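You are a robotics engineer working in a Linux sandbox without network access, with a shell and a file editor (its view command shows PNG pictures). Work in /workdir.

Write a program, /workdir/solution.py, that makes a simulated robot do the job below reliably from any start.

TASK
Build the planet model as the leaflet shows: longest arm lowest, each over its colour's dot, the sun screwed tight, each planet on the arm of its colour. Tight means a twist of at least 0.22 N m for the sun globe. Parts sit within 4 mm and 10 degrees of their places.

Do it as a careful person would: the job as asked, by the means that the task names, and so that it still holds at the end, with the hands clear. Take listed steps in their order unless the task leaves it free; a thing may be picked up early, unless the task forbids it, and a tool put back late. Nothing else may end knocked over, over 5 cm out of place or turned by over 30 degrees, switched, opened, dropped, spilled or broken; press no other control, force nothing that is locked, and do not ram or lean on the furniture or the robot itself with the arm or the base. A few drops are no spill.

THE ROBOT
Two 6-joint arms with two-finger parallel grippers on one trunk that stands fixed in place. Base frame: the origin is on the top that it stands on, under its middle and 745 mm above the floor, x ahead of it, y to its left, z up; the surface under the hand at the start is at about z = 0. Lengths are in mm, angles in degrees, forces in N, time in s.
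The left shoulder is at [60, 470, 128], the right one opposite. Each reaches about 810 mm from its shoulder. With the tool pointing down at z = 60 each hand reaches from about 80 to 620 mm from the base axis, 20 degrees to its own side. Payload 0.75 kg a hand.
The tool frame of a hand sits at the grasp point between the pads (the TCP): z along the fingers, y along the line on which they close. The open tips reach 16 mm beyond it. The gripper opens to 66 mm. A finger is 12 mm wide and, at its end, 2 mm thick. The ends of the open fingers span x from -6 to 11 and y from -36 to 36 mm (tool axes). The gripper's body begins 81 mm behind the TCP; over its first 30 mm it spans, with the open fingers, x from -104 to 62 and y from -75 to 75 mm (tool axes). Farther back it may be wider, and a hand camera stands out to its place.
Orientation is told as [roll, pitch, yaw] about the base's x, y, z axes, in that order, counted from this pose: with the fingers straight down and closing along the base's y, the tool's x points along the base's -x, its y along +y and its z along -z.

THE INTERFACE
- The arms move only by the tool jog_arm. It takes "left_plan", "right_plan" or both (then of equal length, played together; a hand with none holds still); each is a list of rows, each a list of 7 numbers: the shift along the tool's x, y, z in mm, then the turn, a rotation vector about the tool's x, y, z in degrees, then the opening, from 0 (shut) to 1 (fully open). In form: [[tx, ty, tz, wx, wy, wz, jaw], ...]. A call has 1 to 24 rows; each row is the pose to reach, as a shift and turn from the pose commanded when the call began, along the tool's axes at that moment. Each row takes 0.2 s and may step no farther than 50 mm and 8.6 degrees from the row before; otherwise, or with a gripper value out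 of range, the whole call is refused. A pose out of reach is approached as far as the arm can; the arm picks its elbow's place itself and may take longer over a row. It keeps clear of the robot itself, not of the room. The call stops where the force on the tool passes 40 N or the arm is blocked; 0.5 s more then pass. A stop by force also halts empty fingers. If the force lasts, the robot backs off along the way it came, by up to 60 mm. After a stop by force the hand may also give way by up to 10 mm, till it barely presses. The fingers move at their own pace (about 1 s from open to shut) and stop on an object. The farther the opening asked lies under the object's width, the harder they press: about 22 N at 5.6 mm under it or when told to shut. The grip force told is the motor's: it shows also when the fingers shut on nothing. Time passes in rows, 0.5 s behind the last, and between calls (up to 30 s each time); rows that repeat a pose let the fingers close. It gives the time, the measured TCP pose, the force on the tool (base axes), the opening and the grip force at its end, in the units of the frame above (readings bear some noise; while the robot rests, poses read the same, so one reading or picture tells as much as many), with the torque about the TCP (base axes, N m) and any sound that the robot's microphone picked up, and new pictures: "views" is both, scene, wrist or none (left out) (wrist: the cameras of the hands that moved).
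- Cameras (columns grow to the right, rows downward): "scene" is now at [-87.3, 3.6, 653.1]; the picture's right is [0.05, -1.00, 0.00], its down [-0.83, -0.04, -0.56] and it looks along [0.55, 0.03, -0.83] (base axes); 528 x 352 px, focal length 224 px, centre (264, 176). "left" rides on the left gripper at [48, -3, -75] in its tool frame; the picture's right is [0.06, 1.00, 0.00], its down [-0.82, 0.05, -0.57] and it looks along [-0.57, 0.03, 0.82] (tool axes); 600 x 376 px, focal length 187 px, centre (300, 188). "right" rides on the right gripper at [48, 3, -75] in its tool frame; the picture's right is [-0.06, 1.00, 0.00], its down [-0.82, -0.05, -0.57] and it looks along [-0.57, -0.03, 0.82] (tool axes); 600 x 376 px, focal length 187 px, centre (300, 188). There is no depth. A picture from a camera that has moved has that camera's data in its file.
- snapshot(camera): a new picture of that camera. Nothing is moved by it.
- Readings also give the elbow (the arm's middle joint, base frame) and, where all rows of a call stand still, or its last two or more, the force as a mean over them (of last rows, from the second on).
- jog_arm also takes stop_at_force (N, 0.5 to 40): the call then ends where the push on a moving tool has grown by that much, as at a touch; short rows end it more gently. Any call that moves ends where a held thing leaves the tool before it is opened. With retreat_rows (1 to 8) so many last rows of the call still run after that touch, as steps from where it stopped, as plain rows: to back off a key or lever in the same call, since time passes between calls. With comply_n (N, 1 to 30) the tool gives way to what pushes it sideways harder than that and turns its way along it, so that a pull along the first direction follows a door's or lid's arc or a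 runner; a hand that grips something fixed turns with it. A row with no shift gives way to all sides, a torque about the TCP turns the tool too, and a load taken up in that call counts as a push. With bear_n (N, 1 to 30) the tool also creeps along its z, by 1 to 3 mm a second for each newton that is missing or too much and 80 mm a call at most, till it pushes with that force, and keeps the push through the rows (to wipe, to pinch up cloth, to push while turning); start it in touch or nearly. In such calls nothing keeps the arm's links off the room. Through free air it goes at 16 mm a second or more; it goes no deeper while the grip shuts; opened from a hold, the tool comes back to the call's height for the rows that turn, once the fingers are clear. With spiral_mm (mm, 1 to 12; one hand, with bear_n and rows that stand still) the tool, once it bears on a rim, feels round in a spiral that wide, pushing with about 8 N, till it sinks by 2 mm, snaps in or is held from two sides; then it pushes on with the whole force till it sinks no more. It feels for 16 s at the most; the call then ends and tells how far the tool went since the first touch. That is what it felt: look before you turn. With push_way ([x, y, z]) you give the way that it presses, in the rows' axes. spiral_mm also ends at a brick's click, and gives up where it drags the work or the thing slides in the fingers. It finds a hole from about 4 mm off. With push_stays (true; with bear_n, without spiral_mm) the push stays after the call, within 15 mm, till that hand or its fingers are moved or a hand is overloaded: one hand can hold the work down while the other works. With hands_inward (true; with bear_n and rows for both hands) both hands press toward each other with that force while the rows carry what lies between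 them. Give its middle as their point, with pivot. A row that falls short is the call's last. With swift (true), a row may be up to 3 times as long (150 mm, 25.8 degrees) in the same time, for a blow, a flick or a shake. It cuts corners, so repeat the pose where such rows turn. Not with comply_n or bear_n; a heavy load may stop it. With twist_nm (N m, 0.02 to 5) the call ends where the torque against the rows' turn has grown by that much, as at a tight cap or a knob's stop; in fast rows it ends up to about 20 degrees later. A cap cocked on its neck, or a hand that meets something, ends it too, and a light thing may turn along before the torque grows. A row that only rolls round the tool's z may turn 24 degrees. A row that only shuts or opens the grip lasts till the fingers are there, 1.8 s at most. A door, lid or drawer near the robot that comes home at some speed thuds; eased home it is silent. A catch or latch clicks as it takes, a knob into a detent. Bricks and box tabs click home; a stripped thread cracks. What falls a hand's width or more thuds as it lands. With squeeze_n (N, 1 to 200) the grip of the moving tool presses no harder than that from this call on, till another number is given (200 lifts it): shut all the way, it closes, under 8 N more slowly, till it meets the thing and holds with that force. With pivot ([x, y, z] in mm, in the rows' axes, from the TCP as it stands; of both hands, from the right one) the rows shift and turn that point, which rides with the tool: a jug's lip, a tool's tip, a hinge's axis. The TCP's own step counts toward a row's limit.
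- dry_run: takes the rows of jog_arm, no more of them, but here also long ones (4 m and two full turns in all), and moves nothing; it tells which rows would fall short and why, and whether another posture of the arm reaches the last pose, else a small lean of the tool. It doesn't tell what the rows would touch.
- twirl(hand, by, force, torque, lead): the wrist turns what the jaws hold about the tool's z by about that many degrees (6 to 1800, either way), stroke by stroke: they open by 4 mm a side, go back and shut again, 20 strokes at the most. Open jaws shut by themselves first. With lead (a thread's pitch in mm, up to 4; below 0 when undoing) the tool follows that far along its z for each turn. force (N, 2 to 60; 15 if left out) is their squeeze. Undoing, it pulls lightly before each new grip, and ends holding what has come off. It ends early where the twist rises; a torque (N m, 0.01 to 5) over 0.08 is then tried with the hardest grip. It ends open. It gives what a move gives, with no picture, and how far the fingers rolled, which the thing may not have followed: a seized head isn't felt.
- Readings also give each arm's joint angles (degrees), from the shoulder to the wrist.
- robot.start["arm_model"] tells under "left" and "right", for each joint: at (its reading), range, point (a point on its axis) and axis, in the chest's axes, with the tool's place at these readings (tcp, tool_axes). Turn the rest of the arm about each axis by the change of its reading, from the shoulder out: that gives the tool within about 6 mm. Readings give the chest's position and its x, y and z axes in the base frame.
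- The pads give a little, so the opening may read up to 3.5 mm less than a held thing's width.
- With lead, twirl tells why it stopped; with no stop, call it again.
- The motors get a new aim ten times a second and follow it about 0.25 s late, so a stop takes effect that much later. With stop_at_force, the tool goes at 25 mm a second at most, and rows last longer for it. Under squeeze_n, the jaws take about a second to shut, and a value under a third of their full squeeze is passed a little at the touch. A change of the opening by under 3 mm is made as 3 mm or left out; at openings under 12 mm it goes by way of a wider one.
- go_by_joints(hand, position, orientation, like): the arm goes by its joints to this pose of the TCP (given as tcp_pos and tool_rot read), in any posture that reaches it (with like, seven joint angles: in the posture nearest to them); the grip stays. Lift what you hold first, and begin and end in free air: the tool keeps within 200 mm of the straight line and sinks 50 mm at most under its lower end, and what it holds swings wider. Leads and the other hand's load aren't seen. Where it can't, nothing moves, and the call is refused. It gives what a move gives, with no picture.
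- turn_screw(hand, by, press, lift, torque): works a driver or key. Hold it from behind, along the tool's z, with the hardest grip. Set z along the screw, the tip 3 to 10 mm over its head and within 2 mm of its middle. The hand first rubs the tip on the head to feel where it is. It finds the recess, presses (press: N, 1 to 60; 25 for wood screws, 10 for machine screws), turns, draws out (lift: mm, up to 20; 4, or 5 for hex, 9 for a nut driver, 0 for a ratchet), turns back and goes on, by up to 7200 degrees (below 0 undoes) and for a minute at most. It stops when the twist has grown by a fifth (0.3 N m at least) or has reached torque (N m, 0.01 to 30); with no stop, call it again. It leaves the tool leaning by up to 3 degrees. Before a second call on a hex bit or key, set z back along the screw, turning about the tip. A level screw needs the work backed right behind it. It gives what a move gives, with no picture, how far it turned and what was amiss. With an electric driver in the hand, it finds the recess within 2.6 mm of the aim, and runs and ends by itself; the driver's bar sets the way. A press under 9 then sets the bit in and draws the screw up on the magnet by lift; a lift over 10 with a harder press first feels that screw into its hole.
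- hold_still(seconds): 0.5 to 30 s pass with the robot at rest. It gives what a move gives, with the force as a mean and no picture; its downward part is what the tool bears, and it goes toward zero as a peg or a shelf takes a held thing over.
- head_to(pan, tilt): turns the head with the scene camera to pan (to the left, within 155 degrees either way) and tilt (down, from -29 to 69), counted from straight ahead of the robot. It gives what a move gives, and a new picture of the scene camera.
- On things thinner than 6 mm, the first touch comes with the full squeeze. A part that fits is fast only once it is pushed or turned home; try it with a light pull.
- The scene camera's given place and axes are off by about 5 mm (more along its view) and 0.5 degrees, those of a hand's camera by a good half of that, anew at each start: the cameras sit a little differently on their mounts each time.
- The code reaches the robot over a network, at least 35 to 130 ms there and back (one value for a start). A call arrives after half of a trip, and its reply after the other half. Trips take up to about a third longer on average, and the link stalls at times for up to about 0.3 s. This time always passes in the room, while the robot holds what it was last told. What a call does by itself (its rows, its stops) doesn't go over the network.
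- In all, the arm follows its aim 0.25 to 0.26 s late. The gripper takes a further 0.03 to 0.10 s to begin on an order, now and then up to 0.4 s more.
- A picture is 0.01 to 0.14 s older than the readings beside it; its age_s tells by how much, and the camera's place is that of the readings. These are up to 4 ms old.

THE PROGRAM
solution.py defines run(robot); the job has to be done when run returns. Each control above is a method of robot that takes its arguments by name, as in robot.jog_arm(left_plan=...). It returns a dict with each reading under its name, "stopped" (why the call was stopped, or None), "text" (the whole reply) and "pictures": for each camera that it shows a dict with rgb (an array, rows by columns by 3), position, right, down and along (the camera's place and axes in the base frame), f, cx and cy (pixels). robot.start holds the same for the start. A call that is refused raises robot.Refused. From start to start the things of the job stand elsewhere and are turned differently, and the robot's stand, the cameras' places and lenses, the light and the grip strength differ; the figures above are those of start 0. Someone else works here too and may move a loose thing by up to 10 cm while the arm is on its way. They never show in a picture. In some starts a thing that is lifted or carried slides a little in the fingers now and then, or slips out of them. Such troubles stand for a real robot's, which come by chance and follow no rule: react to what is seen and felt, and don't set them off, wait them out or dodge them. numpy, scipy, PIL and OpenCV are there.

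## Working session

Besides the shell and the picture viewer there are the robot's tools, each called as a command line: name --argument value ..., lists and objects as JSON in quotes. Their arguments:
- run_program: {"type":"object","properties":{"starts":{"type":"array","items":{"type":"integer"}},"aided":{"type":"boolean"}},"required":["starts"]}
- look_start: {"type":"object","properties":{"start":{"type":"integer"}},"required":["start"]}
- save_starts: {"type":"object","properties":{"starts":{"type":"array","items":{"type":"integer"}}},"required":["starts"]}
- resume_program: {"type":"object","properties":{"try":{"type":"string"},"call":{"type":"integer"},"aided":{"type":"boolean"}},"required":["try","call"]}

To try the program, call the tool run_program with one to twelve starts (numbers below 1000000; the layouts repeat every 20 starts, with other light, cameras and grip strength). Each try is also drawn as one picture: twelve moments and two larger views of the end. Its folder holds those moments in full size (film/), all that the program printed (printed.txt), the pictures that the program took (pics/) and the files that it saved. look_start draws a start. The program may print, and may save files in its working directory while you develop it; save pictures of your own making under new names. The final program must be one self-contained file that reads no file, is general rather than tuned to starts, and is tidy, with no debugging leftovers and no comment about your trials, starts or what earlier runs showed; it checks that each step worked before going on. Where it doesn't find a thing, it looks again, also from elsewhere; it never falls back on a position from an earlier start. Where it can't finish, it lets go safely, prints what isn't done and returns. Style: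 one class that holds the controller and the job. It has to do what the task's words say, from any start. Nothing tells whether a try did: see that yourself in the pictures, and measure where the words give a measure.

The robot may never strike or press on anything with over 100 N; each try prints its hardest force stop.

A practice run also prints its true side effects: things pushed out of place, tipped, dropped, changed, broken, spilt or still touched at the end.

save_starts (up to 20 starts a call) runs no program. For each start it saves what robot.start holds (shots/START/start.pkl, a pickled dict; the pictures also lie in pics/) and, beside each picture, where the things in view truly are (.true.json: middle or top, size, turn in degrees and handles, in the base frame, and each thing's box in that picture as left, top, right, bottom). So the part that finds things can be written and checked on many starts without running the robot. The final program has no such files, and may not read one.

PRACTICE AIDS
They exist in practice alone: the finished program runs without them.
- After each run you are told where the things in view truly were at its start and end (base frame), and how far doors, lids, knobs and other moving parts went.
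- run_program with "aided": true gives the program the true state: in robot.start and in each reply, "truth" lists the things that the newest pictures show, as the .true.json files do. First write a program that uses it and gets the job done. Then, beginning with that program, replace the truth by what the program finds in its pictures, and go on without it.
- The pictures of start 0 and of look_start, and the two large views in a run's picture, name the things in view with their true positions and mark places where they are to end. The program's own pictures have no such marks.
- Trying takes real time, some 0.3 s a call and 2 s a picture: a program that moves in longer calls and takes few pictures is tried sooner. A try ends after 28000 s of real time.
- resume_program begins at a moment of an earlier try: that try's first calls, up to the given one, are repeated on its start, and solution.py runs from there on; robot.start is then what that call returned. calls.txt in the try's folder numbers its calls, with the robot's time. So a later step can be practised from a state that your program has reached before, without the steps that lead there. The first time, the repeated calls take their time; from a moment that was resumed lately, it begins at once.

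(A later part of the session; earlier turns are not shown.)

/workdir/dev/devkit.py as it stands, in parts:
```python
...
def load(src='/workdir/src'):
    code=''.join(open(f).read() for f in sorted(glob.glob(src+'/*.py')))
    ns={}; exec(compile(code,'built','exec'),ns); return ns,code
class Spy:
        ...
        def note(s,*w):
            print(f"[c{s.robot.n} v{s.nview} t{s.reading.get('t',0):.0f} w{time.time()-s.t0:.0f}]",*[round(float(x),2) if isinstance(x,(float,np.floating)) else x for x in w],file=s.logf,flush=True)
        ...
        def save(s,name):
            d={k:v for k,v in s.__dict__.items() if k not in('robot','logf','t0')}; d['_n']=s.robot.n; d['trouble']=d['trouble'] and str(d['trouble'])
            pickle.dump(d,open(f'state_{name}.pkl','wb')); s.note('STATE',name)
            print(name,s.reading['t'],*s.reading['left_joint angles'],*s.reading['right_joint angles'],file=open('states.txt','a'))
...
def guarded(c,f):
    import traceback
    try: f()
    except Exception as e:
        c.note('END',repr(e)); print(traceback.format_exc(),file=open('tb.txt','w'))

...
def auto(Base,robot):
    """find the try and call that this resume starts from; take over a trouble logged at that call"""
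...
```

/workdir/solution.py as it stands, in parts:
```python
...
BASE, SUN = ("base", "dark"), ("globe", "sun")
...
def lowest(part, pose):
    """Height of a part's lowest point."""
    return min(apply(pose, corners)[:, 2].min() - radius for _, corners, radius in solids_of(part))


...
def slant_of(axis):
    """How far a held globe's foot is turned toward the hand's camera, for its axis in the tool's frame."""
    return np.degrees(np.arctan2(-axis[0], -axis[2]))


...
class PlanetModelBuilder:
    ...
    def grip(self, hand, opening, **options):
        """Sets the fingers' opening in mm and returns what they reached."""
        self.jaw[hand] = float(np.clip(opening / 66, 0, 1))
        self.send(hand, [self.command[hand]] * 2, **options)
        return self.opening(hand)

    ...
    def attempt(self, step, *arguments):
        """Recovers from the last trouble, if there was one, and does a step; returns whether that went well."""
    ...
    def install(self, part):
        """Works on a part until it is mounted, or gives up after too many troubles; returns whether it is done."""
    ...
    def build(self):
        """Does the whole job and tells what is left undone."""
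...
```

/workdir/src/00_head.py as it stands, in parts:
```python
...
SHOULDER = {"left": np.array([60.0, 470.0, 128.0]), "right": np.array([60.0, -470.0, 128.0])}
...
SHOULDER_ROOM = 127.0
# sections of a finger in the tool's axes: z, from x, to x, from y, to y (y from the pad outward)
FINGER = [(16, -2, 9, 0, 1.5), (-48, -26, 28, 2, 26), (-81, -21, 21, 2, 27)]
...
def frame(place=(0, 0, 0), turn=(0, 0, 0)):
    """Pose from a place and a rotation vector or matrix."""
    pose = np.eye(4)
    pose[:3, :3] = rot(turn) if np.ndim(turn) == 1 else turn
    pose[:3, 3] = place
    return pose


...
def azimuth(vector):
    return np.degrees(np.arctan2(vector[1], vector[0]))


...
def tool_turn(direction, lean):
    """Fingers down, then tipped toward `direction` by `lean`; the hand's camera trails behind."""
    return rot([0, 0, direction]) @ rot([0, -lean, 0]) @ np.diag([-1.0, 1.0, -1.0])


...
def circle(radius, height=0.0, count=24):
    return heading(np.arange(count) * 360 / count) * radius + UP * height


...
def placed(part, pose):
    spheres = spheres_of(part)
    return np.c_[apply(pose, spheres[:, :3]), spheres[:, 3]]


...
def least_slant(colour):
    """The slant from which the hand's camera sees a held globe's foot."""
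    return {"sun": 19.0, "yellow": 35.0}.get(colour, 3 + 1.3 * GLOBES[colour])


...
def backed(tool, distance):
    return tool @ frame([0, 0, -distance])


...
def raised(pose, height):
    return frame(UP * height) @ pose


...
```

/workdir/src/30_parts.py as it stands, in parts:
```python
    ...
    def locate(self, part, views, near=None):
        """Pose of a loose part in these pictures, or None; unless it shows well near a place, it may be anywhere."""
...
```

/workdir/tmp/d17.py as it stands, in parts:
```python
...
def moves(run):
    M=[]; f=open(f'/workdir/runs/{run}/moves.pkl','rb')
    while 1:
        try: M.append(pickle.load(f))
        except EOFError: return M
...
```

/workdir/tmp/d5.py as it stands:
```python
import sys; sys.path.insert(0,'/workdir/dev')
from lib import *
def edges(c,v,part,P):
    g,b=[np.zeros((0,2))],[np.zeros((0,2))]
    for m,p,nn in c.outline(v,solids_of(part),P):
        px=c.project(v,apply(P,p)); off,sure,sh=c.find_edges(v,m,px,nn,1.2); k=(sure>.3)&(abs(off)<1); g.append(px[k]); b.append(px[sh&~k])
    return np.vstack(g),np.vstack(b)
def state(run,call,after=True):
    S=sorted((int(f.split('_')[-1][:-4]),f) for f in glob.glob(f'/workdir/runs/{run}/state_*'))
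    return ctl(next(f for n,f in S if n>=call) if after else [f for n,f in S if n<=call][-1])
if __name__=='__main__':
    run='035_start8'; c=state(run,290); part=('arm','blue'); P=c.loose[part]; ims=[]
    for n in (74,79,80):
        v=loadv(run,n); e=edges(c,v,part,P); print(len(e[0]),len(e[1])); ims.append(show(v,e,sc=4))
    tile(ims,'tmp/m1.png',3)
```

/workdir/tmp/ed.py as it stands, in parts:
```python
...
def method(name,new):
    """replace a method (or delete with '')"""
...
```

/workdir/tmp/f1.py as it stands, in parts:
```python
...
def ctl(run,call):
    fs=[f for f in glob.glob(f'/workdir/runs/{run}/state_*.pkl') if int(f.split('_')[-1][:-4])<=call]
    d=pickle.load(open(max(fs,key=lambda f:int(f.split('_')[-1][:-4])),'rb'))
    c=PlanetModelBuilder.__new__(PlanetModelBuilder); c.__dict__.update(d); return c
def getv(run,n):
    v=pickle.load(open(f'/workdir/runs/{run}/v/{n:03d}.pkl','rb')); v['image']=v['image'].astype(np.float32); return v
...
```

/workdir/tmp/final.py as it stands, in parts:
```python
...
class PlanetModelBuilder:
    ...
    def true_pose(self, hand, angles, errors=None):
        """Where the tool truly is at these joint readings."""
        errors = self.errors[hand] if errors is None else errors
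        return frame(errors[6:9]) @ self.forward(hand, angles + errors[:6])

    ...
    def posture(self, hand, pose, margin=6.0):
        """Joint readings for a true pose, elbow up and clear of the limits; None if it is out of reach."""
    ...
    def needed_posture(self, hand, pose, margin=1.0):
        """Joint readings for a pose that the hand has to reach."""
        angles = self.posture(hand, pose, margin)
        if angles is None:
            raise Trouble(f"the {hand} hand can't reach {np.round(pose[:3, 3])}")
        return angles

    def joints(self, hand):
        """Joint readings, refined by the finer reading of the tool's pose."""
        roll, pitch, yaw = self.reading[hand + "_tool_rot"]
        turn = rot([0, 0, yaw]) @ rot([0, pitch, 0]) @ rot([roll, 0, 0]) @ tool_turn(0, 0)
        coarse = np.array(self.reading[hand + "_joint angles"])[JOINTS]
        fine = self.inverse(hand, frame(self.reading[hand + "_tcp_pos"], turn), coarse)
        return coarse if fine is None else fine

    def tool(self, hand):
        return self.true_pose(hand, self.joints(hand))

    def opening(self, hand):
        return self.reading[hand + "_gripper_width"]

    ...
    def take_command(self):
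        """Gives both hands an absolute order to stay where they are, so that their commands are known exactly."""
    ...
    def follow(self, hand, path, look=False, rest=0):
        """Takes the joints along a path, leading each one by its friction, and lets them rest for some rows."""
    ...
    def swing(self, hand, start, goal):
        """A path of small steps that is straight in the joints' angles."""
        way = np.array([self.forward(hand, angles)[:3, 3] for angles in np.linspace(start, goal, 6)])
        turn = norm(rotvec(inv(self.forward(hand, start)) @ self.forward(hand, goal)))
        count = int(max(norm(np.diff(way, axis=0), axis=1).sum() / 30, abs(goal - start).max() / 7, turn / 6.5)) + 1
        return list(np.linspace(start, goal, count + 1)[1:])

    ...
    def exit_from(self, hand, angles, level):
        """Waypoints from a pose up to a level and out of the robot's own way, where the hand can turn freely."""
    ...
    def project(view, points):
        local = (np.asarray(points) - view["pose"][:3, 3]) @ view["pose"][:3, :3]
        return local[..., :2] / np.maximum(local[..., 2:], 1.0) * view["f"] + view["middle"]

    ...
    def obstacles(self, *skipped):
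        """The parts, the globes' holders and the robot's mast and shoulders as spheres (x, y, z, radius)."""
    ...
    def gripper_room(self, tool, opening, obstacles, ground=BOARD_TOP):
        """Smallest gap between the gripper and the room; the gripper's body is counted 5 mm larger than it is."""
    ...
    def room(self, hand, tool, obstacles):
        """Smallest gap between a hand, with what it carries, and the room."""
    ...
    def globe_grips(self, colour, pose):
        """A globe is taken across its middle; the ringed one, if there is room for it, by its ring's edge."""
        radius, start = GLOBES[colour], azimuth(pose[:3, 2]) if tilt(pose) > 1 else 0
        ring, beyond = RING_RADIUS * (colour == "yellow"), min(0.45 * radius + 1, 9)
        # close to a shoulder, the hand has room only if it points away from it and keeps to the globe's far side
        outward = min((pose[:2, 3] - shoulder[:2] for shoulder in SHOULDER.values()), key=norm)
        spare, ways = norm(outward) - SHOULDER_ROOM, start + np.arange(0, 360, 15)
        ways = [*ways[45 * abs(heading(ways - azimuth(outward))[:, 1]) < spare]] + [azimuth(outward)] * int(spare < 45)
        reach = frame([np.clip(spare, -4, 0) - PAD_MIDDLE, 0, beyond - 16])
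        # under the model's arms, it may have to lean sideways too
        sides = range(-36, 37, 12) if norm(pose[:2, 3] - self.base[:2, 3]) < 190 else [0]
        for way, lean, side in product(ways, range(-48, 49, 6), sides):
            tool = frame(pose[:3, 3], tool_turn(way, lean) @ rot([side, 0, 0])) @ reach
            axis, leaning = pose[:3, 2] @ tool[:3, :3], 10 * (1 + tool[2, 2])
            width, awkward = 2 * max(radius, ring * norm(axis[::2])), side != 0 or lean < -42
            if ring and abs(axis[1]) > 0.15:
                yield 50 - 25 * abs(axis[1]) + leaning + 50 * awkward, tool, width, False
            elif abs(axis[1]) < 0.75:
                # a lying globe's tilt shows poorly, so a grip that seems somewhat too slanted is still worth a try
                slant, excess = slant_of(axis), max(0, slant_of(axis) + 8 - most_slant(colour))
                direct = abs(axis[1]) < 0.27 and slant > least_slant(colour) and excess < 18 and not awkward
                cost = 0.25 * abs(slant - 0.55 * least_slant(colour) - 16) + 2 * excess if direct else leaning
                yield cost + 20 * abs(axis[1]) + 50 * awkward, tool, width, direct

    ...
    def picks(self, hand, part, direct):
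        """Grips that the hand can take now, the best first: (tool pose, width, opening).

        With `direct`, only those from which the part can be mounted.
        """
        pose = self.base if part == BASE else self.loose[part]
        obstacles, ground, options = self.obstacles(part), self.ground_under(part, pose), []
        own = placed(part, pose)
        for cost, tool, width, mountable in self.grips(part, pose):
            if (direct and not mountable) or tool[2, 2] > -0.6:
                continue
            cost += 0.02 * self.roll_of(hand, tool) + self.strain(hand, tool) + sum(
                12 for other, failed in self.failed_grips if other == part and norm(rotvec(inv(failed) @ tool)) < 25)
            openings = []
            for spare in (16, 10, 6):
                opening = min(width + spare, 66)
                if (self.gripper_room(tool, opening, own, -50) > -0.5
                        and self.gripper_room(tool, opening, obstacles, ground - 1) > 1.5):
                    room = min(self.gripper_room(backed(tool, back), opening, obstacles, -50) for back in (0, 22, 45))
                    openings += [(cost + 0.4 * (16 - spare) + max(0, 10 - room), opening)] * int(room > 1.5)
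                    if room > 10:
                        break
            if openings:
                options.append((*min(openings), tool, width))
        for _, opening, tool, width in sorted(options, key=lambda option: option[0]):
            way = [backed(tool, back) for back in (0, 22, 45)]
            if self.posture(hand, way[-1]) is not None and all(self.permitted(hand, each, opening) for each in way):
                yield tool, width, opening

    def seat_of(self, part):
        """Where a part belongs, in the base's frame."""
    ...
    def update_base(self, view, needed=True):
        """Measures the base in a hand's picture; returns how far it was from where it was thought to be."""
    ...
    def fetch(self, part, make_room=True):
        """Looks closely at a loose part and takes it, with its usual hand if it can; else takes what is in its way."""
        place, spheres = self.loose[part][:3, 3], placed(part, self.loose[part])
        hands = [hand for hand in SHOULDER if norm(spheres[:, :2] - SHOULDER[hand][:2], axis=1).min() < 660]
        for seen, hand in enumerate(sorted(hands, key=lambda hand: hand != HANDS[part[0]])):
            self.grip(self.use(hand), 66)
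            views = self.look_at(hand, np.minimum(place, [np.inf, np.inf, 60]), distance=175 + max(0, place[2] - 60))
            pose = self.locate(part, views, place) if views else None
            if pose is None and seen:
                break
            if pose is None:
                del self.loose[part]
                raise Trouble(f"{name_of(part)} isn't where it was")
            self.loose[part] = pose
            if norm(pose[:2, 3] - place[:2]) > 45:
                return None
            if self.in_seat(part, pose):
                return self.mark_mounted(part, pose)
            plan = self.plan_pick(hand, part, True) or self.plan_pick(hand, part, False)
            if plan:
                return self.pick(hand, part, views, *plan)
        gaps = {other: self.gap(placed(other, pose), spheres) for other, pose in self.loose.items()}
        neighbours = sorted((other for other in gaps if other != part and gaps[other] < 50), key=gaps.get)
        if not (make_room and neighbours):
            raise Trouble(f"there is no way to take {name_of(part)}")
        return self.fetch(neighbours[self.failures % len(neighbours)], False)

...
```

```bash
cd /workdir && cat > tmp/f9.py <<'E'
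import sys; sys.path.insert(0,'/workdir/tmp')
from f2 import *
import f1; globals().update(f1.ns)
run='072_start2046'; c=ctl(run,1340); f=open(f'runs/{run}/moves.pkl','rb')
while 1:
    try: m=pickle.load(f)
    except EOFError: break
    if 1324<m['n']<1332 or 1348<m['n']<1357 or 1367<m['n']<1372 or 1385<m['n']<1392:
        t=c.true_pose(m['hand'],m['q1']); print(m['n'],m['by'],m['up'],t[:3,3].round(1),t[:3,2].round(2),m['q1'].round(),m['force'])
for n in (1329,1355,1371):
    c=ctl(run,n); t=c.tool('left'); print(n,t[:3,3].round(1),t[:3,2].round(2),c.reading['left_force'],c.reading['left_ft_torque'],c.opening('left'),c.tool('right')[:3,3].round())
print(c.boards['arm'][:3,3],azimuth(c.boards['arm'][:3,0]))
o=Image.new('RGB',(1200,752))
for i,n in enumerate((387,388,391,392)): o.paste(Image.fromarray(np.uint8(255*(getv(run,n)['image']/255)**.7)),(i%2*600,i//2*376))
o.save('tmp/out.png')
E
python tmp/f9.py
```

```text
1326 travel put_down [342.  223.4  74.2] [ 0.16  0.06 -0.98] [  47.    8.  112.  -15.   59. -108.] [-1.1, 0.7, 3.2]
1330 glide recover [346.4 221.9 162.2] [ 0.19  0.04 -0.98] [  47.    1.  102.  -13.   72. -112.] [1.7, -1.6, -7.1]
1349 glide close_on [301.5 244.3  47.4] [-0.45 -0.21 -0.87] [ 30.  16. 111.  22.  74.  42.] [4.2, 2.3, 15.7]
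1350 settle close_on [301.6 244.2  47.4] [-0.45 -0.21 -0.87] [ 30.  16. 111.  22.  74.  42.] [4.6, 0.9, 15.1]
1351 settle close_on [301.7 244.1  47.4] [-0.45 -0.21 -0.87] [ 30.  16. 111.  22.  74.  42.] [4.9, 2.4, 14.6]
1352 settle close_on [301.7 244.2  47.4] [-0.45 -0.21 -0.87] [ 30.  16. 111.  22.  74.  42.] [1.5, 4.4, 14.7]
1356 glide recover [304.3 239.9 161.2] [-0.41 -0.24 -0.88] [ 30.   5. 102.  21.  90.  50.] [1.1, -0.6, -5.6]
1368 settle close_on [302.2 244.1  47.6] [-0.45 -0.22 -0.87] [ 30.  16. 111.  22.  74.  41.] [2.5, 2.7, 10.7]
1386 glide close_on [284.7 238.1  26. ] [-0.08 -0.07 -0.99] [ 44.   7. 123.   4.  52.  78.] [1.4, 0.0, 4.5]
1387 settle close_on [286.5 238.6  28.5] [-0.07 -0.07 -0.99] [ 43.   7. 123.   4.  52.  77.] [3.9, -4.9, -3.7]
1388 settle close_on [287.9 238.6  27.9] [-0.07 -0.07 -1.  ] [ 43.   7. 123.   4.  51.  78.] [-0.4, 0.0, 4.2]
1389 settle close_on [286.8 238.7  26.9] [-0.07 -0.07 -0.99] [ 43.   7. 123.   4.  52.  78.] [-3.4, 2.4, 2.5]
1390 close_on pick [286.8 238.7  26.9] [-0.07 -0.07 -0.99] [ 43.   7. 123.   4.  52.  78.] [-0.6, 0.9, 1.9]
1391 glide lift [288.  238.   43.6] [-0.07 -0.07 -0.99] [ 43.   5. 122.   4.  55.  78.] [0.4, -0.3, -7.6]
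1329 [346.5 222.4  57.6] [ 0.19  0.04 -0.98] [-0.8, 2.0, -1.2] [-0.44, -0.13, -0.02] 36.7 [ 331. -422.  292.]
1355 [304.8 241.   44.2] [-0.4  -0.24 -0.88] [0.6, 2.0, 1.7] [-0.01, -0.56, 0.05] 54.8 [ 331. -422.  292.]
1371 [305.2 241.4  45.1] [-0.41 -0.24 -0.88] [1.0, -0.5, 0.5] [0.03, -0.53, 0.08] 54.8 [ 331. -422.  292.]
[356.99 386.9   -0.  ] -3.551525415256698
```

View /workdir/tmp/out.png

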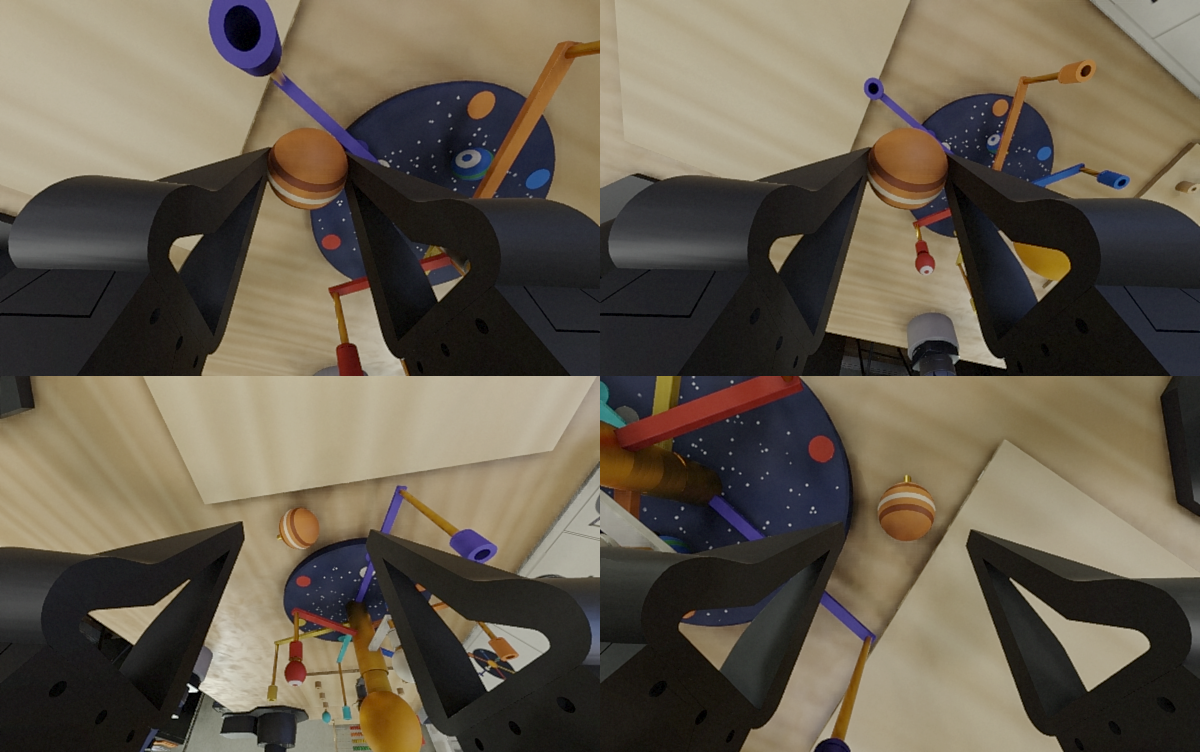

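```bash
cd /workdir && cat > tmp/f10.py <<'E'
import sys; sys.path.insert(0,'/workdir/tmp')
from f2 import *
import f1; globals().update(f1.ns)
run='072_start2046'; c=ctl(run,1300); c.note=lambda *a:None; f=open(f'runs/{run}/moves.pkl','rb'); ob=c.obstacles(('globe','orange'))
while 1:
    try: m=pickle.load(f)
    except EOFError: break
    if 1305<m['n']<1327 and m['hand']=='left':
        t=c.true_pose(m['hand'],m['q1']); print(m['n'],m['by'],m['up'],t[:3,3].round(1),t[:3,2].round(2),t[:3,0].round(2),m['force'],[round(c.gripper_room(c.true_pose('left',q),40,ob,-50)) for q in m['cmds']][:14])
o=Image.new('RGB',(1200,752))
for i,n in enumerate((383,384,385,386)):
    v=getv(run,n); im=np.uint8(255*(v['image']/255)**.7).copy()
    for x,y in c.project(v,placed(('arm','purple'),c.base@c.mounted['arm','purple'])[:,:3]): cv2.circle(im,(int(x),int(y)),1,(0,255,0),-1)
    o.paste(Image.fromarray(im),(i%2*600,i//2*376))
o.save('tmp/out.png')
E
python tmp/f10.py; grep -n "def rise" -A12 src/10_motion.py; grep -n "def exit_from" -A50 src/10_motion.py
```

```text
1307 travel look_at [145.   96.9 163.8] [-0.1  -0.22 -0.97] [ 0.39  0.89 -0.24] [-4.2, 8.2, -4.2] [19, 20, 20, 19, 20, 20, 21, 22, 23, 24, 25, 26, 27, 27]
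1311 travel approach [103.8  17.2  68.9] [-0.01  0.29 -0.96] [0.67 0.71 0.21] [0.4, 14.6, -1.9] [14, 4, 0, -1, 0, -2, -2, -1, -1]
1313 pick fetch [103.7  16.8  68.9] [-0.01  0.29 -0.96] [0.68 0.71 0.21] [-0.3, 15.1, -1.2] [-1, -1]
1314 glide close_on [105.4  28.6  46.8] [-0.01  0.29 -0.96] [0.67 0.71 0.21] [1.2, -12.4, -1.6] [-3, -4, -5, -5, -5, -5, -5]
1315 settle close_on [105.2  28.1  46.6] [-0.01  0.29 -0.96] [0.67 0.71 0.21] [0.7, -8.9, -2.6] [-5]
1316 settle close_on [104.9  27.6  46.5] [-0.01  0.29 -0.96] [0.67 0.71 0.21] [0.8, -9.9, -2.3] [-5]
1317 settle close_on [104.9  27.6  46.5] [-0.01  0.29 -0.96] [0.67 0.71 0.21] [0.0, -9.8, -1.0] [-5]
1318 glide close_on [104.3  34.3  26. ] [-0.01  0.29 -0.96] [0.67 0.71 0.21] [0.3, -1.3, 2.9] [-3, -1, 1, -2, -1, -2, -1, -1, -1]
1319 settle close_on [104.3  34.2  24.5] [-0.01  0.29 -0.96] [0.68 0.71 0.21] [-1.2, 4.7, 1.7] [-2]
1320 settle close_on [104.1  33.6  24.5] [-0.01  0.29 -0.96] [0.67 0.71 0.21] [1.3, -7.0, -3.8] [-5, -7, -8]
1321 settle close_on [104.5  33.5  24.9] [-0.    0.29 -0.96] [0.67 0.71 0.21] [0.1, -7.2, -4.1] [-8]
1322 close_on pick [104.3  33.5  25.4] [-0.    0.29 -0.96] [0.68 0.71 0.21] [0.5, -6.1, 0.7] [-8, -8]
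1323 glide lift [114.8  27.1  51.9] [-0.    0.29 -0.96] [0.68 0.7  0.21] [-0.4, -0.7, -6.2] [-7, -7, -5, -4, -3, -1, 0, 1, 2, 2, 2]
1324 rise lift [115.   26.2  92.3] [-0.    0.28 -0.96] [0.68 0.7  0.21] [0.1, -0.4, -6.3] [-1, -3, -3]
1326 travel put_down [342.  223.4  74.2] [ 0.16  0.06 -0.98] [0.92 0.34 0.18] [-1.1, 0.7, 3.2] [-3, -4, 4, 5, 18, 24, 27, 34, 51, 70, 88, 102, 107, 72]
188:    def rise(self, hand, height):
189-        self.follow(hand, self.swing(hand, self.joints(hand), self.above(hand, self.joints(hand), height)), rest=1)
190-
191-    def exit_from(self, hand, angles, level):
192-        """Waypoints from a pose up to a level and out of the robot's own way, where the hand can turn freely."""
193-        pose = self.true_pose(hand, angles)
194-        way = [angles, self.above(hand, angles, level - pose[2, 3]) if level > pose[2, 3] + 5 else angles]
195-        pose = self.true_pose(hand, way[-1])
196-        outward = (pose[:3, 3] - SHOULDER[hand]) * [1, 1, 0]
197-        if norm(outward) >= NEAR_BODY:
198-            return way
199-        outside = self.posture(hand, frame(unit(outward) * NEAR_BODY - outward) @ pose, 2.0)
200-        return way if outside is None else way + [outside]
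191:    def exit_from(self, hand, angles, level):
192-        """Waypoints from a pose up to a level and out of the robot's own way, where the hand can turn freely."""
193-        pose = self.true_pose(hand, angles)
194-        way = [angles, self.above(hand, angles, level - pose[2, 3]) if level > pose[2, 3] + 5 else angles]
195-        pose = self.true_pose(hand, way[-1])
196-        outward = (pose[:3, 3] - SHOULDER[hand]) * [1, 1, 0]
197-        if norm(outward) >= NEAR_BODY:
198-            return way
199-        outside = self.posture(hand, frame(unit(outward) * NEAR_BODY - outward) @ pose, 2.0)
200-        return way if outside is None else way + [outside]
201-
202-    def travel(self, hand, pose, look=False):
203-        """Goes to a pose through free air, rising on the way as far as the things in the room demand."""
204-        goal, now = self.needed_posture(hand, pose, 2.0), self.joints(hand)
205-        obstacles, best = self.obstacles(), (-np.inf, None)
206-        for level in (0, 130, 160, 190, 220, 250, 290):
207-            way = self.exit_from(hand, now, level) + self.exit_from(hand, goal, level)[::-1]
208-            legs = [self.swing(hand, start, end) for start, end in zip(way, way[1:])]
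209-            passage = sum(legs[1:-1], way[1:2])
210-            room = min(self.room(hand, self.true_pose(hand, angles), obstacles) for angles in passage)
211-            if room > best[0] + 2:
212-                best = (room, sum(legs, []))
213-            if room > 18:
214-                break
215-        path = [now]
216-        for angles in best[1]:
217-            path += [angles] if abs(angles - path[-1]).max() > 1e-6 else []
218-        ending = [goal + (path[max(len(path) - 2, 0)] - goal) * share for share in (0.4, 0.1, 0)]
219-        return self.follow(hand, path[1:-1] + ending, look, rest=1)
220-
221-    def hover(self, hand, pose, height):
222-        """Goes to a place above a pose, or as nearly above it as the arm reaches."""
223-        self.travel(hand, self.true_pose(hand, self.above(hand, self.needed_posture(hand, pose), height)))
224-
225-    def glide(self, hand, pose, step, rest=0):
226-        """Goes to a pose in a straight line, `step` mm a row."""
227-        start, angles = self.tool(hand), self.joints(hand)
228-        shift, turn = pose[:3, 3] - start[:3, 3], rotvec(pose[:3, :3] @ start[:3, :3].T)
229-        count = int(max(norm(shift) / step, norm(turn) / min(6, step))) + 1
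230-        shares = np.linspace(0, 1, count + 1)[1:]
231-        if norm(shift) / count > 3:
232-            shares = np.r_[shares[:-1], 1 - 0.4 / count, 1 - 0.12 / count, 1]
233-        path = []
234-        for share in shares:
235-            between = frame(start[:3, 3] + shift * share, rot(turn * share) @ start[:3, :3])
236-            angles = self.true_angles(hand, between, angles)
237-            if angles is None:
238-                raise Trouble(f"the {hand} hand can't reach {np.round(pose[:3, 3])}")
239-            path.append(angles)
240-        self.follow(hand, path, rest=rest)
241-
```

View /workdir/tmp/out.png

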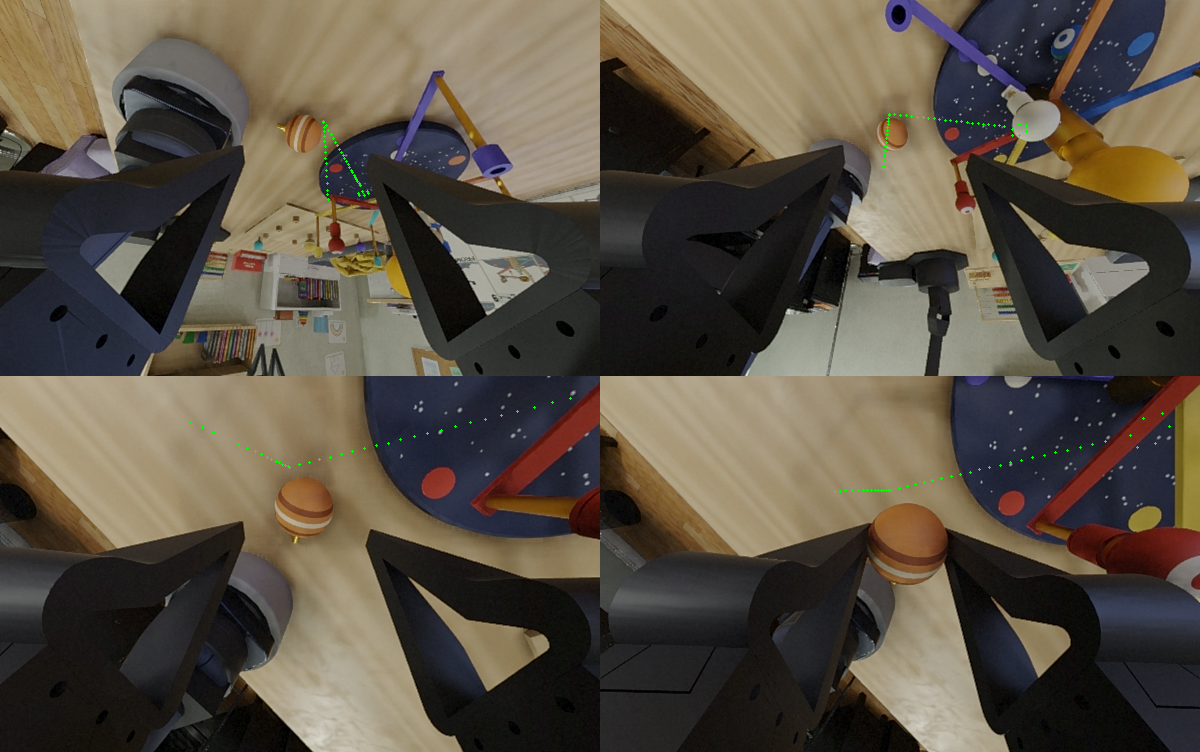

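```bash
cd /workdir && cat > tmp/f11.py <<'E'
import sys; sys.path.insert(0,'/workdir/tmp')
from f2 import *
import f1; globals().update(f1.ns)
run='072_start2046'; last={}
for f in sorted(glob.glob(f'runs/{run}/v/*.pkl'),key=lambda f:int(f.split('/')[-1][:-4])):
    v=pickle.load(open(f,'rb'))
    for t in v['truth'] or []:
        if t['name'].startswith('planet model base') or (t['name'].startswith('mars') and v['call']>1241):
            k=np.r_[t['centre'],t['yaw']*('base' in t['name'])]
            if t['name'] not in last or abs(k-last[t['name']]).max()>4: print(v['n'],v['call'],v['camera'],t['name'],k); last[t['name']]=k
E
python tmp/f11.py | head -24
```

```text
102 426 right planet model base [250.  -4.  60. 153.]
370 1243 right mars globe [175. -56. 116.   0.]
379 1294 right planet model base [260.  31.  60. 133.]
379 1294 right mars globe [170.   8. 116.   0.]
385 1312 left planet model base [261.  25.  60. 137.]
385 1312 left mars globe [174.  -6. 116.   0.]
387 1326 left planet model base [332. 107.  60.  76.]
387 1326 left mars globe [264. 168. 116.   0.]
400 1396 left planet model base [308.  98.  60.  89.]
400 1396 left mars globe [180. 217.   7.  -0.]
405 1426 right planet model base [239. -26.  60. 108.]
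784 2572 left mars globe [179. 216.  66.  -0.]
785 2573 left mars globe [383. 198.  57.   0.]
786 2581 left mars globe [382. 196.   7.   0.]
789 2597 left mars globe [384. 197.  68.   0.]
790 2602 left mars globe [149. -14. 176.  -0.]
791 2605 left mars globe [147.  -9. 135.  -0.]
792 2607 left mars globe [147. -10. 168.  -0.]
793 2611 left mars globe [324. 227.  52.   0.]
794 2619 left mars globe [327. 237.   7.  -0.]
797 2633 left mars globe [329. 237.  66.  -0.]
798 2638 left mars globe [149.  -6. 177.  -0.]
799 2641 left mars globe [147.  -9. 138.  -0.]
800 2650 left mars globe [148.  -9. 127.  -0.]
```

```bash
cd /workdir && cat > tmp/f12.py <<'E'
import sys; sys.path.insert(0,'/workdir/tmp')
from f2 import *
import f1; globals().update(f1.ns)
run='072_start2046'; c=ctl(run,1289); c.note=lambda *a:None; f=open(f'runs/{run}/moves.pkl','rb'); ob=c.obstacles(('globe','orange')); print(c.base[:3,3],azimuth(c.base[:3,0]))
while 1:
    try: m=pickle.load(f)
    except EOFError: break
    if 1284<m['n']<1307:
        h=m['hand']; t=c.true_pose(h,m['q1']); print(m['n'],h[0],m['by'],m['up'],t[:3,3].round(),t[:3,2].round(2),m['force'],[round(c.gripper_room(c.true_pose(h,q),66,ob,-50)) for q in m['cmds']])
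for n in range(376,386):
    v=getv(run,n); print(n,v['call'],[(t['centre'],t['yaw']) for t in v['truth'] or [] if 'base' in t['name']])
E
python tmp/f12.py; grep -n "def swing" -A12 src/10_motion.py; sed -n 104,187p src/10_motion.py
```

```text
[253.46  -6.44   0.22] 153.79441216574514
1285 r close_on pick [ 129. -189.   24.] [ 0.54 -0.22 -0.81] [-1.3, 6.2, -0.1] [26, 26]
1286 r glide lift [ 129. -188.   41.] [ 0.54 -0.22 -0.81] [-0.3, 1.2, -7.9] [27, 28, 31, 34, 33, 32, 31, 31, 31]
1287 r rise lift [ 129. -191.   80.] [ 0.53 -0.23 -0.81] [1.7, 0.1, -7.7] [25, 26, 26]
1289 r travel mount [245.  95. 192.] [-0.58  0.6  -0.56] [-7.9, -11.4, -1.8] [24, 23, 1, -10, -5, -9, -12, -16, -1, 12, -5, -11, -8, -4, -9, 3, 16, 25, 30, 32, 32]
1290 r mount advance [245.  95. 193.] [-0.58  0.6  -0.55] [-4.4, -6.9, 0.2] [32, 32]
1293 r fetch advance [245.  95. 193.] [-0.58  0.6  -0.55] [2.4, 4.9, 0.9] [39, 39]
1294 r travel look_at [346. -14. 213.] [-0.27  0.3  -0.91] [0.6, 0.4, 4.2] [35, 32, 56, 82, 115, 104, 94, 92, 99, 114, 73, 66, 62, 61, 61]
1296 r travel look_at [181. -11. 240.] [ 0.12  0.21 -0.97] [3.8, 15.6, 6.9] [68, 73, 69, 65, 62, 61, 62, 64, 68, 66, 66, 67, 70, 59, 45, 38, 34, 33, 33]
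1297 r fetch advance [181. -11. 240.] [ 0.12  0.21 -0.97] [4.0, 14.7, 4.8] [33, 33]
1299 r travel look_at [160. -43. 162.] [-0.15  0.2  -0.97] [3.7, 12.9, 2.0] [34, 35, 38, 41, 41, 40, 40, 42, 45, 43, 41, 35, 30, 27, 27, 27]
1301 r travel look_at [110. -81. 144.] [-0.    0.41 -0.91] [0.6, 0.4, 4.8] [27, 27, 28, 21, 20, 19, 19, 20, 21, 24, 22, 22, 23, 23, 23]
1302 r travel park [ 331. -421.  291.] [ 0.01 -0.   -1.  ] [1.2, 0.4, -5.8] [25, 27, 35, 57, 59, 66, 81, 90, 101, 119, 140, 164, 189, 198, 209, 224, 240, 245, 247, 248, 248]
1303 l fetch advance [329. 420. 291.] [ 0.  0. -1.] [0.8, 0.2, -0.1] [274, 274]
1305 l travel look_at [ 69.  97. 126.] [ 0.21 -0.35 -0.91] [0.2, 0.0, 4.7] [271, 269, 257, 246, 235, 224, 206, 180, 153, 126, 100, 78, 63, 62, 66, 41, 21, 22, 21, 22, 19, 19]
376 1270 [([251.0, -4.0, 60.0], 153.0)]
377 1275 [([251.0, -4.0, 60.0], 153.0)]
378 1288 [([251.0, -4.0, 60.0], 153.0)]
379 1294 [([260.0, 31.0, 60.0], 133.0)]
380 1296 [([260.0, 31.0, 60.0], 133.0)]
381 1299 [([260.0, 31.0, 60.0], 133.0)]
382 1301 [([260.0, 31.0, 60.0], 133.0)]
383 1305 [([260.0, 31.0, 60.0], 133.0)]
384 1307 [([260.0, 31.0, 60.0], 133.0)]
385 1312 [([261.0, 25.0, 60.0], 137.0)]
171:    def swing(self, hand, start, goal):
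172-        """A path of small steps that is straight in the joints' angles."""
173-        way = np.array([self.forward(hand, angles)[:3, 3] for angles in np.linspace(start, goal, 6)])
174-        turn = norm(rotvec(inv(self.forward(hand, start)) @ self.forward(hand, goal)))
175-        count = int(max(norm(np.diff(way, axis=0), axis=1).sum() / 30, abs(goal - start).max() / 7, turn / 6.5)) + 1
176-        return list(np.linspace(start, goal, count + 1)[1:])
177-
178-    def above(self, hand, angles, height):
179-        """Joint readings with the tool that much higher, drawn in or out as far as its reach demands."""
180-        pose = raised(self.true_pose(hand, angles), height)
181-        inward = unit((SHOULDER[hand] - pose[:3, 3]) * [1, 1, 0])
182-        for shift in (0, 15, -15, 30, -30, 50, -50, 75, 100, 130):
183-            found = self.posture(hand, frame(inward * shift) @ pose, 2.0)
    def opening(self, hand):
        return self.reading[hand + "_gripper_width"]

    # ------------------------------------------------------------------ motion

    def dead_band(self, hand, angles):
        """How far a joint's command must lead it to move it down (first row) or up (second row)."""
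        pose, jacobian = self.forward(hand, angles, True)
        weight = -np.degrees(jacobian[2] + np.cross(jacobian[3:].T, np.radians(-120 * pose[:3, 2]))[:, 2]) / 1000
        low = [-0.19, min(-5.7 * weight[1], -0.5), -0.9, -0.12 - 5 * weight[3], -0.22 - 6 * weight[4], -0.2]
        high = [0.16, 0.35 - 1.35 * weight[1], 0.15, 0.14 - 5 * weight[3], 0.22 - 6 * weight[4], 0.18]
        return np.array([low, high]) + self.drag[hand]

    def send(self, hand, commands, look=False, **options):
        """Plays a list of joint commands as rows of jog_arm; with `look`, returns the hand's picture at the end."""
        rows, last = [], self.command[hand]
        for angles in commands:
            for count in range(1, 200):
                poses = [self.forward(hand, each) for each in np.linspace(last, angles, count + 1)]
                steps = [inv(start) @ end for start, end in zip(poses, poses[1:])]
                short = all(norm(step[:3, 3]) < 46 and norm(rotvec(step)) < 8 for step in steps)
                if short and abs(angles - last).max() < 20 * count:
                    break
            rows += list(np.linspace(last, angles, count + 1)[1:])
            last = angles
        while rows:
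            size = -(-len(rows) // -(-len(rows) // 22))
            batch, rows = rows[:size], rows[size:]
            origin = inv(self.forward(hand, self.command[hand]))
            steps = [origin @ self.forward(hand, angles) for angles in batch]
            plan = [[*map(float, step[:3, 3]), *map(float, rotvec(step)), float(self.jaw[hand])] for step in steps]
            views = "wrist" if look and not rows else "none"
            self.reading = self.robot.jog_arm(**{hand + "_plan": plan}, views=views, **options)
            self.command[hand] = batch[-1]
            reason = self.reading["stopped"] or ("out of reach" in self.reading["text"] and "out of reach")
            if reason:
                self.take_command()
                raise Trouble(f"the {hand} hand was stopped: {reason}")
        return self.view(hand) if look else None

    def take_command(self):
        """Gives both hands an absolute order to stay where they are, so that their commands are known exactly."""
        for hand in SHOULDER:
            angles = self.joints(hand)
            angles = angles + self.dead_band(hand, angles).mean(0)
            pose = self.forward(hand, angles)
            turn = Rotation.from_matrix(pose[:3, :3] @ tool_turn(0, 0)).as_euler("xyz", degrees=True)
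            with suppress(self.robot.Refused):
                self.reading = self.robot.go_by_joints(hand=hand, position=pose[:3, 3].tolist(),
                                                       orientation=turn.tolist(), like=np.insert(angles, 2, 0).tolist())
            self.command[hand] = angles

    def follow(self, hand, path, look=False, rest=0):
        """Takes the joints along a path, leading each one by its friction, and lets them rest for some rows."""
        now = self.joints(hand)
        lead, commands = self.command[hand] - now, []
        for index, angles in enumerate(path):
            low, high = self.dead_band(hand, angles)
            change = angles - now
            moving, before = abs(change) > 0.015, lead
            lead = np.where(moving, np.where(change > 0, high, low), np.clip(lead, low + 0.05, high - 0.05))
            if index == 0 and abs(lead - before).max() > 0.7:
                commands += [now + before + (lead - before) * share for share in (0.45, 0.8)]
            now = np.where(moving, angles, now)
            commands.append(now + lead)
        return self.send(hand, commands + commands[-1:] * rest, look)

    def swing(self, hand, start, goal):
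        """A path of small steps that is straight in the joints' angles."""
        way = np.array([self.forward(hand, angles)[:3, 3] for angles in np.linspace(start, goal, 6)])
        turn = norm(rotvec(inv(self.forward(hand, start)) @ self.forward(hand, goal)))
        count = int(max(norm(np.diff(way, axis=0), axis=1).sum() / 30, abs(goal - start).max() / 7, turn / 6.5)) + 1
        return list(np.linspace(start, goal, count + 1)[1:])

    def above(self, hand, angles, height):
        """Joint readings with the tool that much higher, drawn in or out as far as its reach demands."""
        pose = raised(self.true_pose(hand, angles), height)
        inward = unit((SHOULDER[hand] - pose[:3, 3]) * [1, 1, 0])
        for shift in (0, 15, -15, 30, -30, 50, -50, 75, 100, 130):
            found = self.posture(hand, frame(inward * shift) @ pose, 2.0)
            if found is not None and abs(found - angles).max() < 90:
                return found
        return angles
```

```bash
cd /workdir && cat > tmp/f13.py <<'E'
import sys; sys.path.insert(0,'/workdir/tmp')
from f2 import *
import f1; globals().update(f1.ns)
run='072_start2046'; c=ctl(run,1289); c.note=lambda *a:None; f=open(f'runs/{run}/moves.pkl','rb'); ob=c.obstacles()
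while 1:
    m=pickle.load(f)
    if m['n']==1289: break
now,goal,hand=m['q0'],m['q1'],'right'; print(now.round(),goal.round())
for level in (0,130,160,190,220,250,290):
    way=c.exit_from(hand,now,level)+c.exit_from(hand,goal,level)[::-1]
    legs=[c.swing(hand,a,b) for a,b in zip(way,way[1:])]; ps=sum(legs[1:-1],way[1:2])
    print(level,[c.true_pose(hand,w)[:3,3].round() for w in way[1:-1]],[round(c.room(hand,c.true_pose(hand,a),ob)) for a in ps])
import os
bad=[];n=0
for run in sorted(os.listdir('runs')):
    if run<'046' or not os.path.exists(f'runs/{run}/moves.pkl'): continue
    f=open(f'runs/{run}/moves.pkl','rb'); st=sorted(int(l.split()[0]) for l in open(f'runs/{run}/states.txt')) if os.path.exists(f'runs/{run}/states.txt') else []; cur=None
    while 1:
        try: m=pickle.load(f)
        except EOFError: break
        k=[s for s in st if s<m['n']]
        if m['by']!='travel' or not k: continue
        if cur!=k[-1]: cur=k[-1]; c=ctl(run,cur)
        ob=c.obstacles(m['held']); n+=1
        r=[c.gripper_room(c.true_pose(m['hand'],q),30,ob,-50) for q in m['cmds'][:-4]]
        if r and min(r)<2: bad.append((run[:3],m['n'],m['up'],round(min(r)),int(np.argmin(r)),len(r)))
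print(n,bad)
E
python tmp/f13.py; grep -n "def park" -A8 src/*.py
```

```text
[ 97.   7. 120. -35.  77. -45.] [ 57.  41.  51.  52.  79. -62.]
0 [array([ 129., -191.,   80.]), array([245.,  95., 192.])] [26, 3, -9, -5, -8, -12, -14, -1, 7, 3, -8, -11, -5, -15, -5, 8, 24]
130 [array([ 129., -191.,  130.]), array([245.,  95., 192.])] [26, 5, -8, -5, -18, -25, -32, -21, 1, 20, 9, -2, 5, -2, 3, 12, 24]
160 [array([ 129., -191.,  160.]), array([245.,  95., 192.])] [26, 5, -7, -15, -28, -35, -36, -27, -7, 17, 17, 8, 13, 5, 7, 14, 24]
190 [array([ 129., -191.,  190.]), array([245.,  95., 192.])] [26, 6, -6, -23, -35, -35, -35, -32, -13, 13, 26, 17, 14, 11, 12, 16, 24]
220 [array([ 129., -191.,  220.]), array([245.,  95., 220.])] [26, 6, -6, -23, -36, -36, -35, -31, -11, 14, 42, 35, 31, 38, 40, 43, 48]
250 [array([ 129., -191.,  250.]), array([245.,  95., 250.])] [26, 6, -7, -26, -36, -37, -36, -29, -7, 19, 46, 57, 58, 66, 70, 72, 77]
290 [array([ 129., -191.,  290.]), array([240.,  81., 290.])] [26, 8, -4, -23, -34, -33, -31, -27, -10, 15, 40, 65, 79, 95, 100, 107, 112]
2511 [('046', 1029, 'look_at', -1, 0, 21), ('046', 1053, 'look_at', 1, 0, 21), ('046', 1077, 'look_at', -2, 0, 21), ('046', 156, 'look_at', 0, 7, 32), ('046', 861, 'look_at', 1, 0, 33), ('046', 856, 'look_at', -4, 0, 24), ('068', 454, 'approach', -1, 21, 25), ('068', 492, 'mount', -21, 8, 17), ('068', 497, 'look_at', -6, 0, 17), ('068', 507, 'approach', -5, 15, 25), ('068', 515, 'look_at', -27, 1, 23), ('068', 534, 'approach', -3, 3, 5), ('068', 549, 'put_down', -19, 3, 34), ('068', 599, 'look_at', -8, 0, 15), ('069', 632, 'put_down', 0, 0, 9), ('069', 686, 'look_at', -9, 0, 15), ('069', 689, 'approach', -11, 14, 20), ('069', 860, 'look_at', 1, 1, 17), ('069', 978, 'approach', -5, 19, 21), ('069', 1232, 'approach',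 0, 8, 9), ('069', 1324, 'look_at', -5, 1, 20), ('069', 1345, 'look_at', -45, 14, 26), ('069', 1348, 'look_at', -8, 11, 21), ('069', 1354, 'survey', -21, 3, 23), ('069', 1483, 'look_at', -1, 0, 15), ('069', 1485, 'approach', -21, 12, 13), ('069', 1703, 'look_at', 0, 1, 6), ('069', 1706, 'look_at', -51, 14, 22), ('069', 1710, 'look_at', -13, 10, 24), ('072', 515, 'look_at', -7, 0, 15), ('072', 577, 'look_at', -12, 0, 13), ('072', 612, 'hover', -31, 11, 20), ('072', 625, 'hover', -2, 1, 26), ('072', 869, 'hover', -60, 3, 11), ('072', 1289, 'mount', -16, 7, 17), ('072', 1294, 'look_at', -8, 0, 11), ('072', 1311, 'approach', -1, 3, 5), ('072', 1326, 'put_down', -4, 1, 14), ('072', 1559, 'look_at', -2, 1, 14), ('072', 1920, 'look_at', 0, 0, 16), ('072', 1924, 'approach', -19, 22, 23), ('072', 2524, 'approach', 0, 23, 24)]
src/20_camera.py:180:    def park(self, hand):
src/20_camera.py-181-        self.travel(hand, frame([330, np.sign(SHOULDER[hand][1]) * 420, 290], tool_turn(0, 0)))
src/20_camera.py-182-
src/20_camera.py-183-    def calibrate(self, hand, fingertips):
src/20_camera.py-184-        """Looks at the base from several sides and postures to learn where the hand and its camera truly are."""
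src/20_camera.py-185-        sightings, cost = [], 0.0
src/20_camera.py-186-        for turn, slant, distance, tip in CALIBRATION_VIEWS:
src/20_camera.py-187-            middle = self.base[:3, 3]
src/20_camera.py-188-            direction = azimuth(middle - SHOULDER[hand]) + turn
```

```bash
cd /workdir && cat > tmp/e75.py <<'E'
import sys; sys.path.insert(0,'/workdir/tmp'); from ed import *
method('travel','''
    def route(self, hand, start, goal):
        """A path between two postures that rises, and if need be goes by way of the hand's own side, to keep clear."""
        side, obstacles, routes = np.sign(SHOULDER[hand][1]), self.obstacles(), []
        stops = (self.posture(hand, frame([x, side * y, 280], tool_turn(-side * 45, 0))) for x, y in DETOURS)
        detours = [[np.r_[stop[:5], (start[5] + goal[5]) / 2]] for stop in stops if stop is not None]
        for detour, level in product([[], *detours], (0, 130, 160, 190, 220, 250, 290)):
            way = self.exit_from(hand, start, level) + detour + self.exit_from(hand, goal, level)[::-1]
            legs = [self.swing(hand, begin, end) for begin, end in zip(way, way[1:])]
            rooms = [self.room(hand, self.true_pose(hand, angles), obstacles) for angles in sum(legs[1:-1], way[1:2])]
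            lack = norm(np.maximum(0, 18 - np.array(rooms)))
            routes.append((lack + 4 * len(detour) * (lack > 0), sum(legs, [])))
            if lack == 0:
                break
        return min(routes, key=lambda route: route[0])[1]

    def travel(self, hand, pose, look=False):
        """Goes to a pose through free air."""
        goal, path = self.needed_posture(hand, pose, 2.0), [self.joints(hand)]
        for angles in self.route(hand, path[0], goal):
            path += [angles] if abs(angles - path[-1]).max() > 1e-6 else []
        ending = [goal + (path[max(len(path) - 2, 0)] - goal) * share for share in (0.4, 0.1, 0)]
        return self.follow(hand, path[1:-1] + ending, look, rest=1)
''')
sub('00','''# sections of a finger''','''# places (x, distance from the middle) by which a hand can go round the mast
DETOURS = [(240, 280), (340, 180)]
# sections of a finger''')
sub('10','''            if reason:
                self.take_command()
''','''            if reason:
                self.lost_base |= "force" in reason
                self.take_command()
''')
sub('40','''                cost = 0.25 * abs(slant - 0.55 * least_slant(colour) - 16) + 2 * excess if direct else leaning
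''','''                if direct:
                    cost = 0.25 * abs(slant - 0.55 * least_slant(colour) - 16) + 2 * excess
                else:
                    # one that lies foot up is best taken so that it can be laid down on its side
                    cost = leaning + 0.5 * max(0, abs(slant - 5) - 105)
''')
sub('40','''            way = [backed(tool, back) for back in (0, 22, 45)]
            if self.posture''','''            way = [backed(tool, back) for back in (0, 22, 45)]
            descent = [raised(way[-1], height) for height in (20, 40, 70) if part[0] == "globe"]
            if any(self.gripper_room(each, opening, obstacles, -50) < -1 for each in descent):
                continue
            if self.posture''')
sub('80','''            pose = self.locate(part, views, place) if views else None
''','''            if self.failures and part[0] == "globe" and norm(place[:2] - self.base[:2, 3]) < 190:
                for view in views:
                    self.update_base(view, needed=False)
            pose = self.locate(part, views, place) if views else None
''')
E
python tmp/e75.py; python dev/build.py; cat > tmp/f14.py <<'E'
import sys; sys.path.insert(0,'/workdir/tmp')
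from f2 import *
import f1; globals().update(f1.ns)
import os,time
want={'068':(492,515,549),'069':(1345,1348,1354,1706,1710),'072':(612,625,869,1289,1326)}
for k,nn in want.items():
    run=k+'_start2046'; f=open(f'runs/{run}/moves.pkl','rb')
    while 1:
        try: m=pickle.load(f)
        except EOFError: break
        if m['n'] in nn:
            c=ctl(run,m['n']-1); h=m['hand']; ob=c.obstacles(); t=time.time(); p=c.route(h,m['q0'],m['q1'])
            print(k,m['n'],round(time.time()-t,1),min(round(c.room(h,c.true_pose(h,q),ob)) for q in m['cmds']),[min(99,round(c.room(h,c.true_pose(h,q),ob))) for q in p[::2]])
E
python tmp/f14.py
```

```text
2255 lines; longest 122 over 130: 0
068 492 0.2 -21 [16, 12, 16, 18, 36, 58, 89, 99, 99, 99, 99, 99, 99, 99, 91, 67]
068 515 0.3 -27 [-23, 1, 43, 91, 99, 99, 99, 99, 99, 99, 99, 99, 91, 73, 46, 23, 28]
068 549 0.6 -19 [-3, -3, 11, 33, 46, 61, 70, 92, 99, 99, 99, 99, 99, 99, 99, 80, 68, 63, 72, 83, 53]
069 1345 0.3 -45 [19, 25, 45, 77, 99, 99, 99, 99, 99, 99, 99, 65, 37, 11, 24, 24]
069 1348 0.4 -8 [22, 22, 12, 17, 36, 61, 99, 99, 99, 99, 99, 99, 99, 75, 27, 12, -18, 31, 30, 31]
069 1354 0.3 -21 [31, 32, -13, 6, 29, 74, 99, 99, 99, 99, 99, 99, 99]
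069 1706 0.1 -51 [56, 82, 99, 99, 99, 99, 99, 99, 99, 99, 99, 66, 47, 33]
069 1710 0.1 -13 [33, 46, 61, 96, 99, 99, 99, 99, 99, 91, 63, 44, 36, 40, 32]
072 612 0.5 -31 [38, 41, 34, 28, 6, 36, 90, 99, 99, 99, 99, 99, 99, 89, 54, 28]
072 625 0.3 -2 [-4, 47, 85, 99, 99, 99, 99, 99, 99, 99, 99, 99, 99, 74, 53, 41]
072 869 0.3 -60 [-34, -22, 51, 99, 99, 99, 99, 99, 99, 83, 41, 30]
072 1289 0.1 -16 [26, 36, 72, 99, 99, 99, 99, 99, 99, 56, 24, 40, 24]
072 1326 0.3 -4 [-1, 17, 23, 50, 91, 99, 99, 99, 99, 83, 27]
```

```bash
cd /workdir && python tmp/t6.py 046_start167 | grep -c EXC; cat > tmp/sol_flip.py <<'E'
import sys; sys.path.insert(0,'/workdir/dev')
import devkit; ns,_=devkit.load(); globals().update(ns)
def run(robot):
    c=devkit.auto(PlanetModelBuilder,robot); T=type(c); g0=T.globe_grips
    def grips(s,col,pose):
        for cost,tool,w,d in g0(s,col,pose):
            ax=pose[:3,2]@tool[:3,:3]
            if abs(ax[1])<0.1: yield -2*slant_of(ax),tool,w,False
    def lays(s,part,grip,width,useful):
        pose=frame(turn=tool_turn(0,-33)@grip[:3,:3]); pose=raised(pose,4-lowest(part,pose))
        return [(0,frame(turn=[0,0,w])@pose) for w in range(0,360,20)]
    def go():
        c.install(SUN)
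        T.globe_grips,T.lays=grips,lays
        for col in ('yellow','yellow','red','red'):
            c.attempt(c.fetch,('globe',col))
            if c.held: c.attempt(c.put_down,'right')
        del T.globe_grips,T.lays; c.laid=[]; c.note('FLIPPED')
        c.build()
    devkit.guarded(c,go)
E
cp tmp/sol_flip.py solution.py
```

```text
1
```

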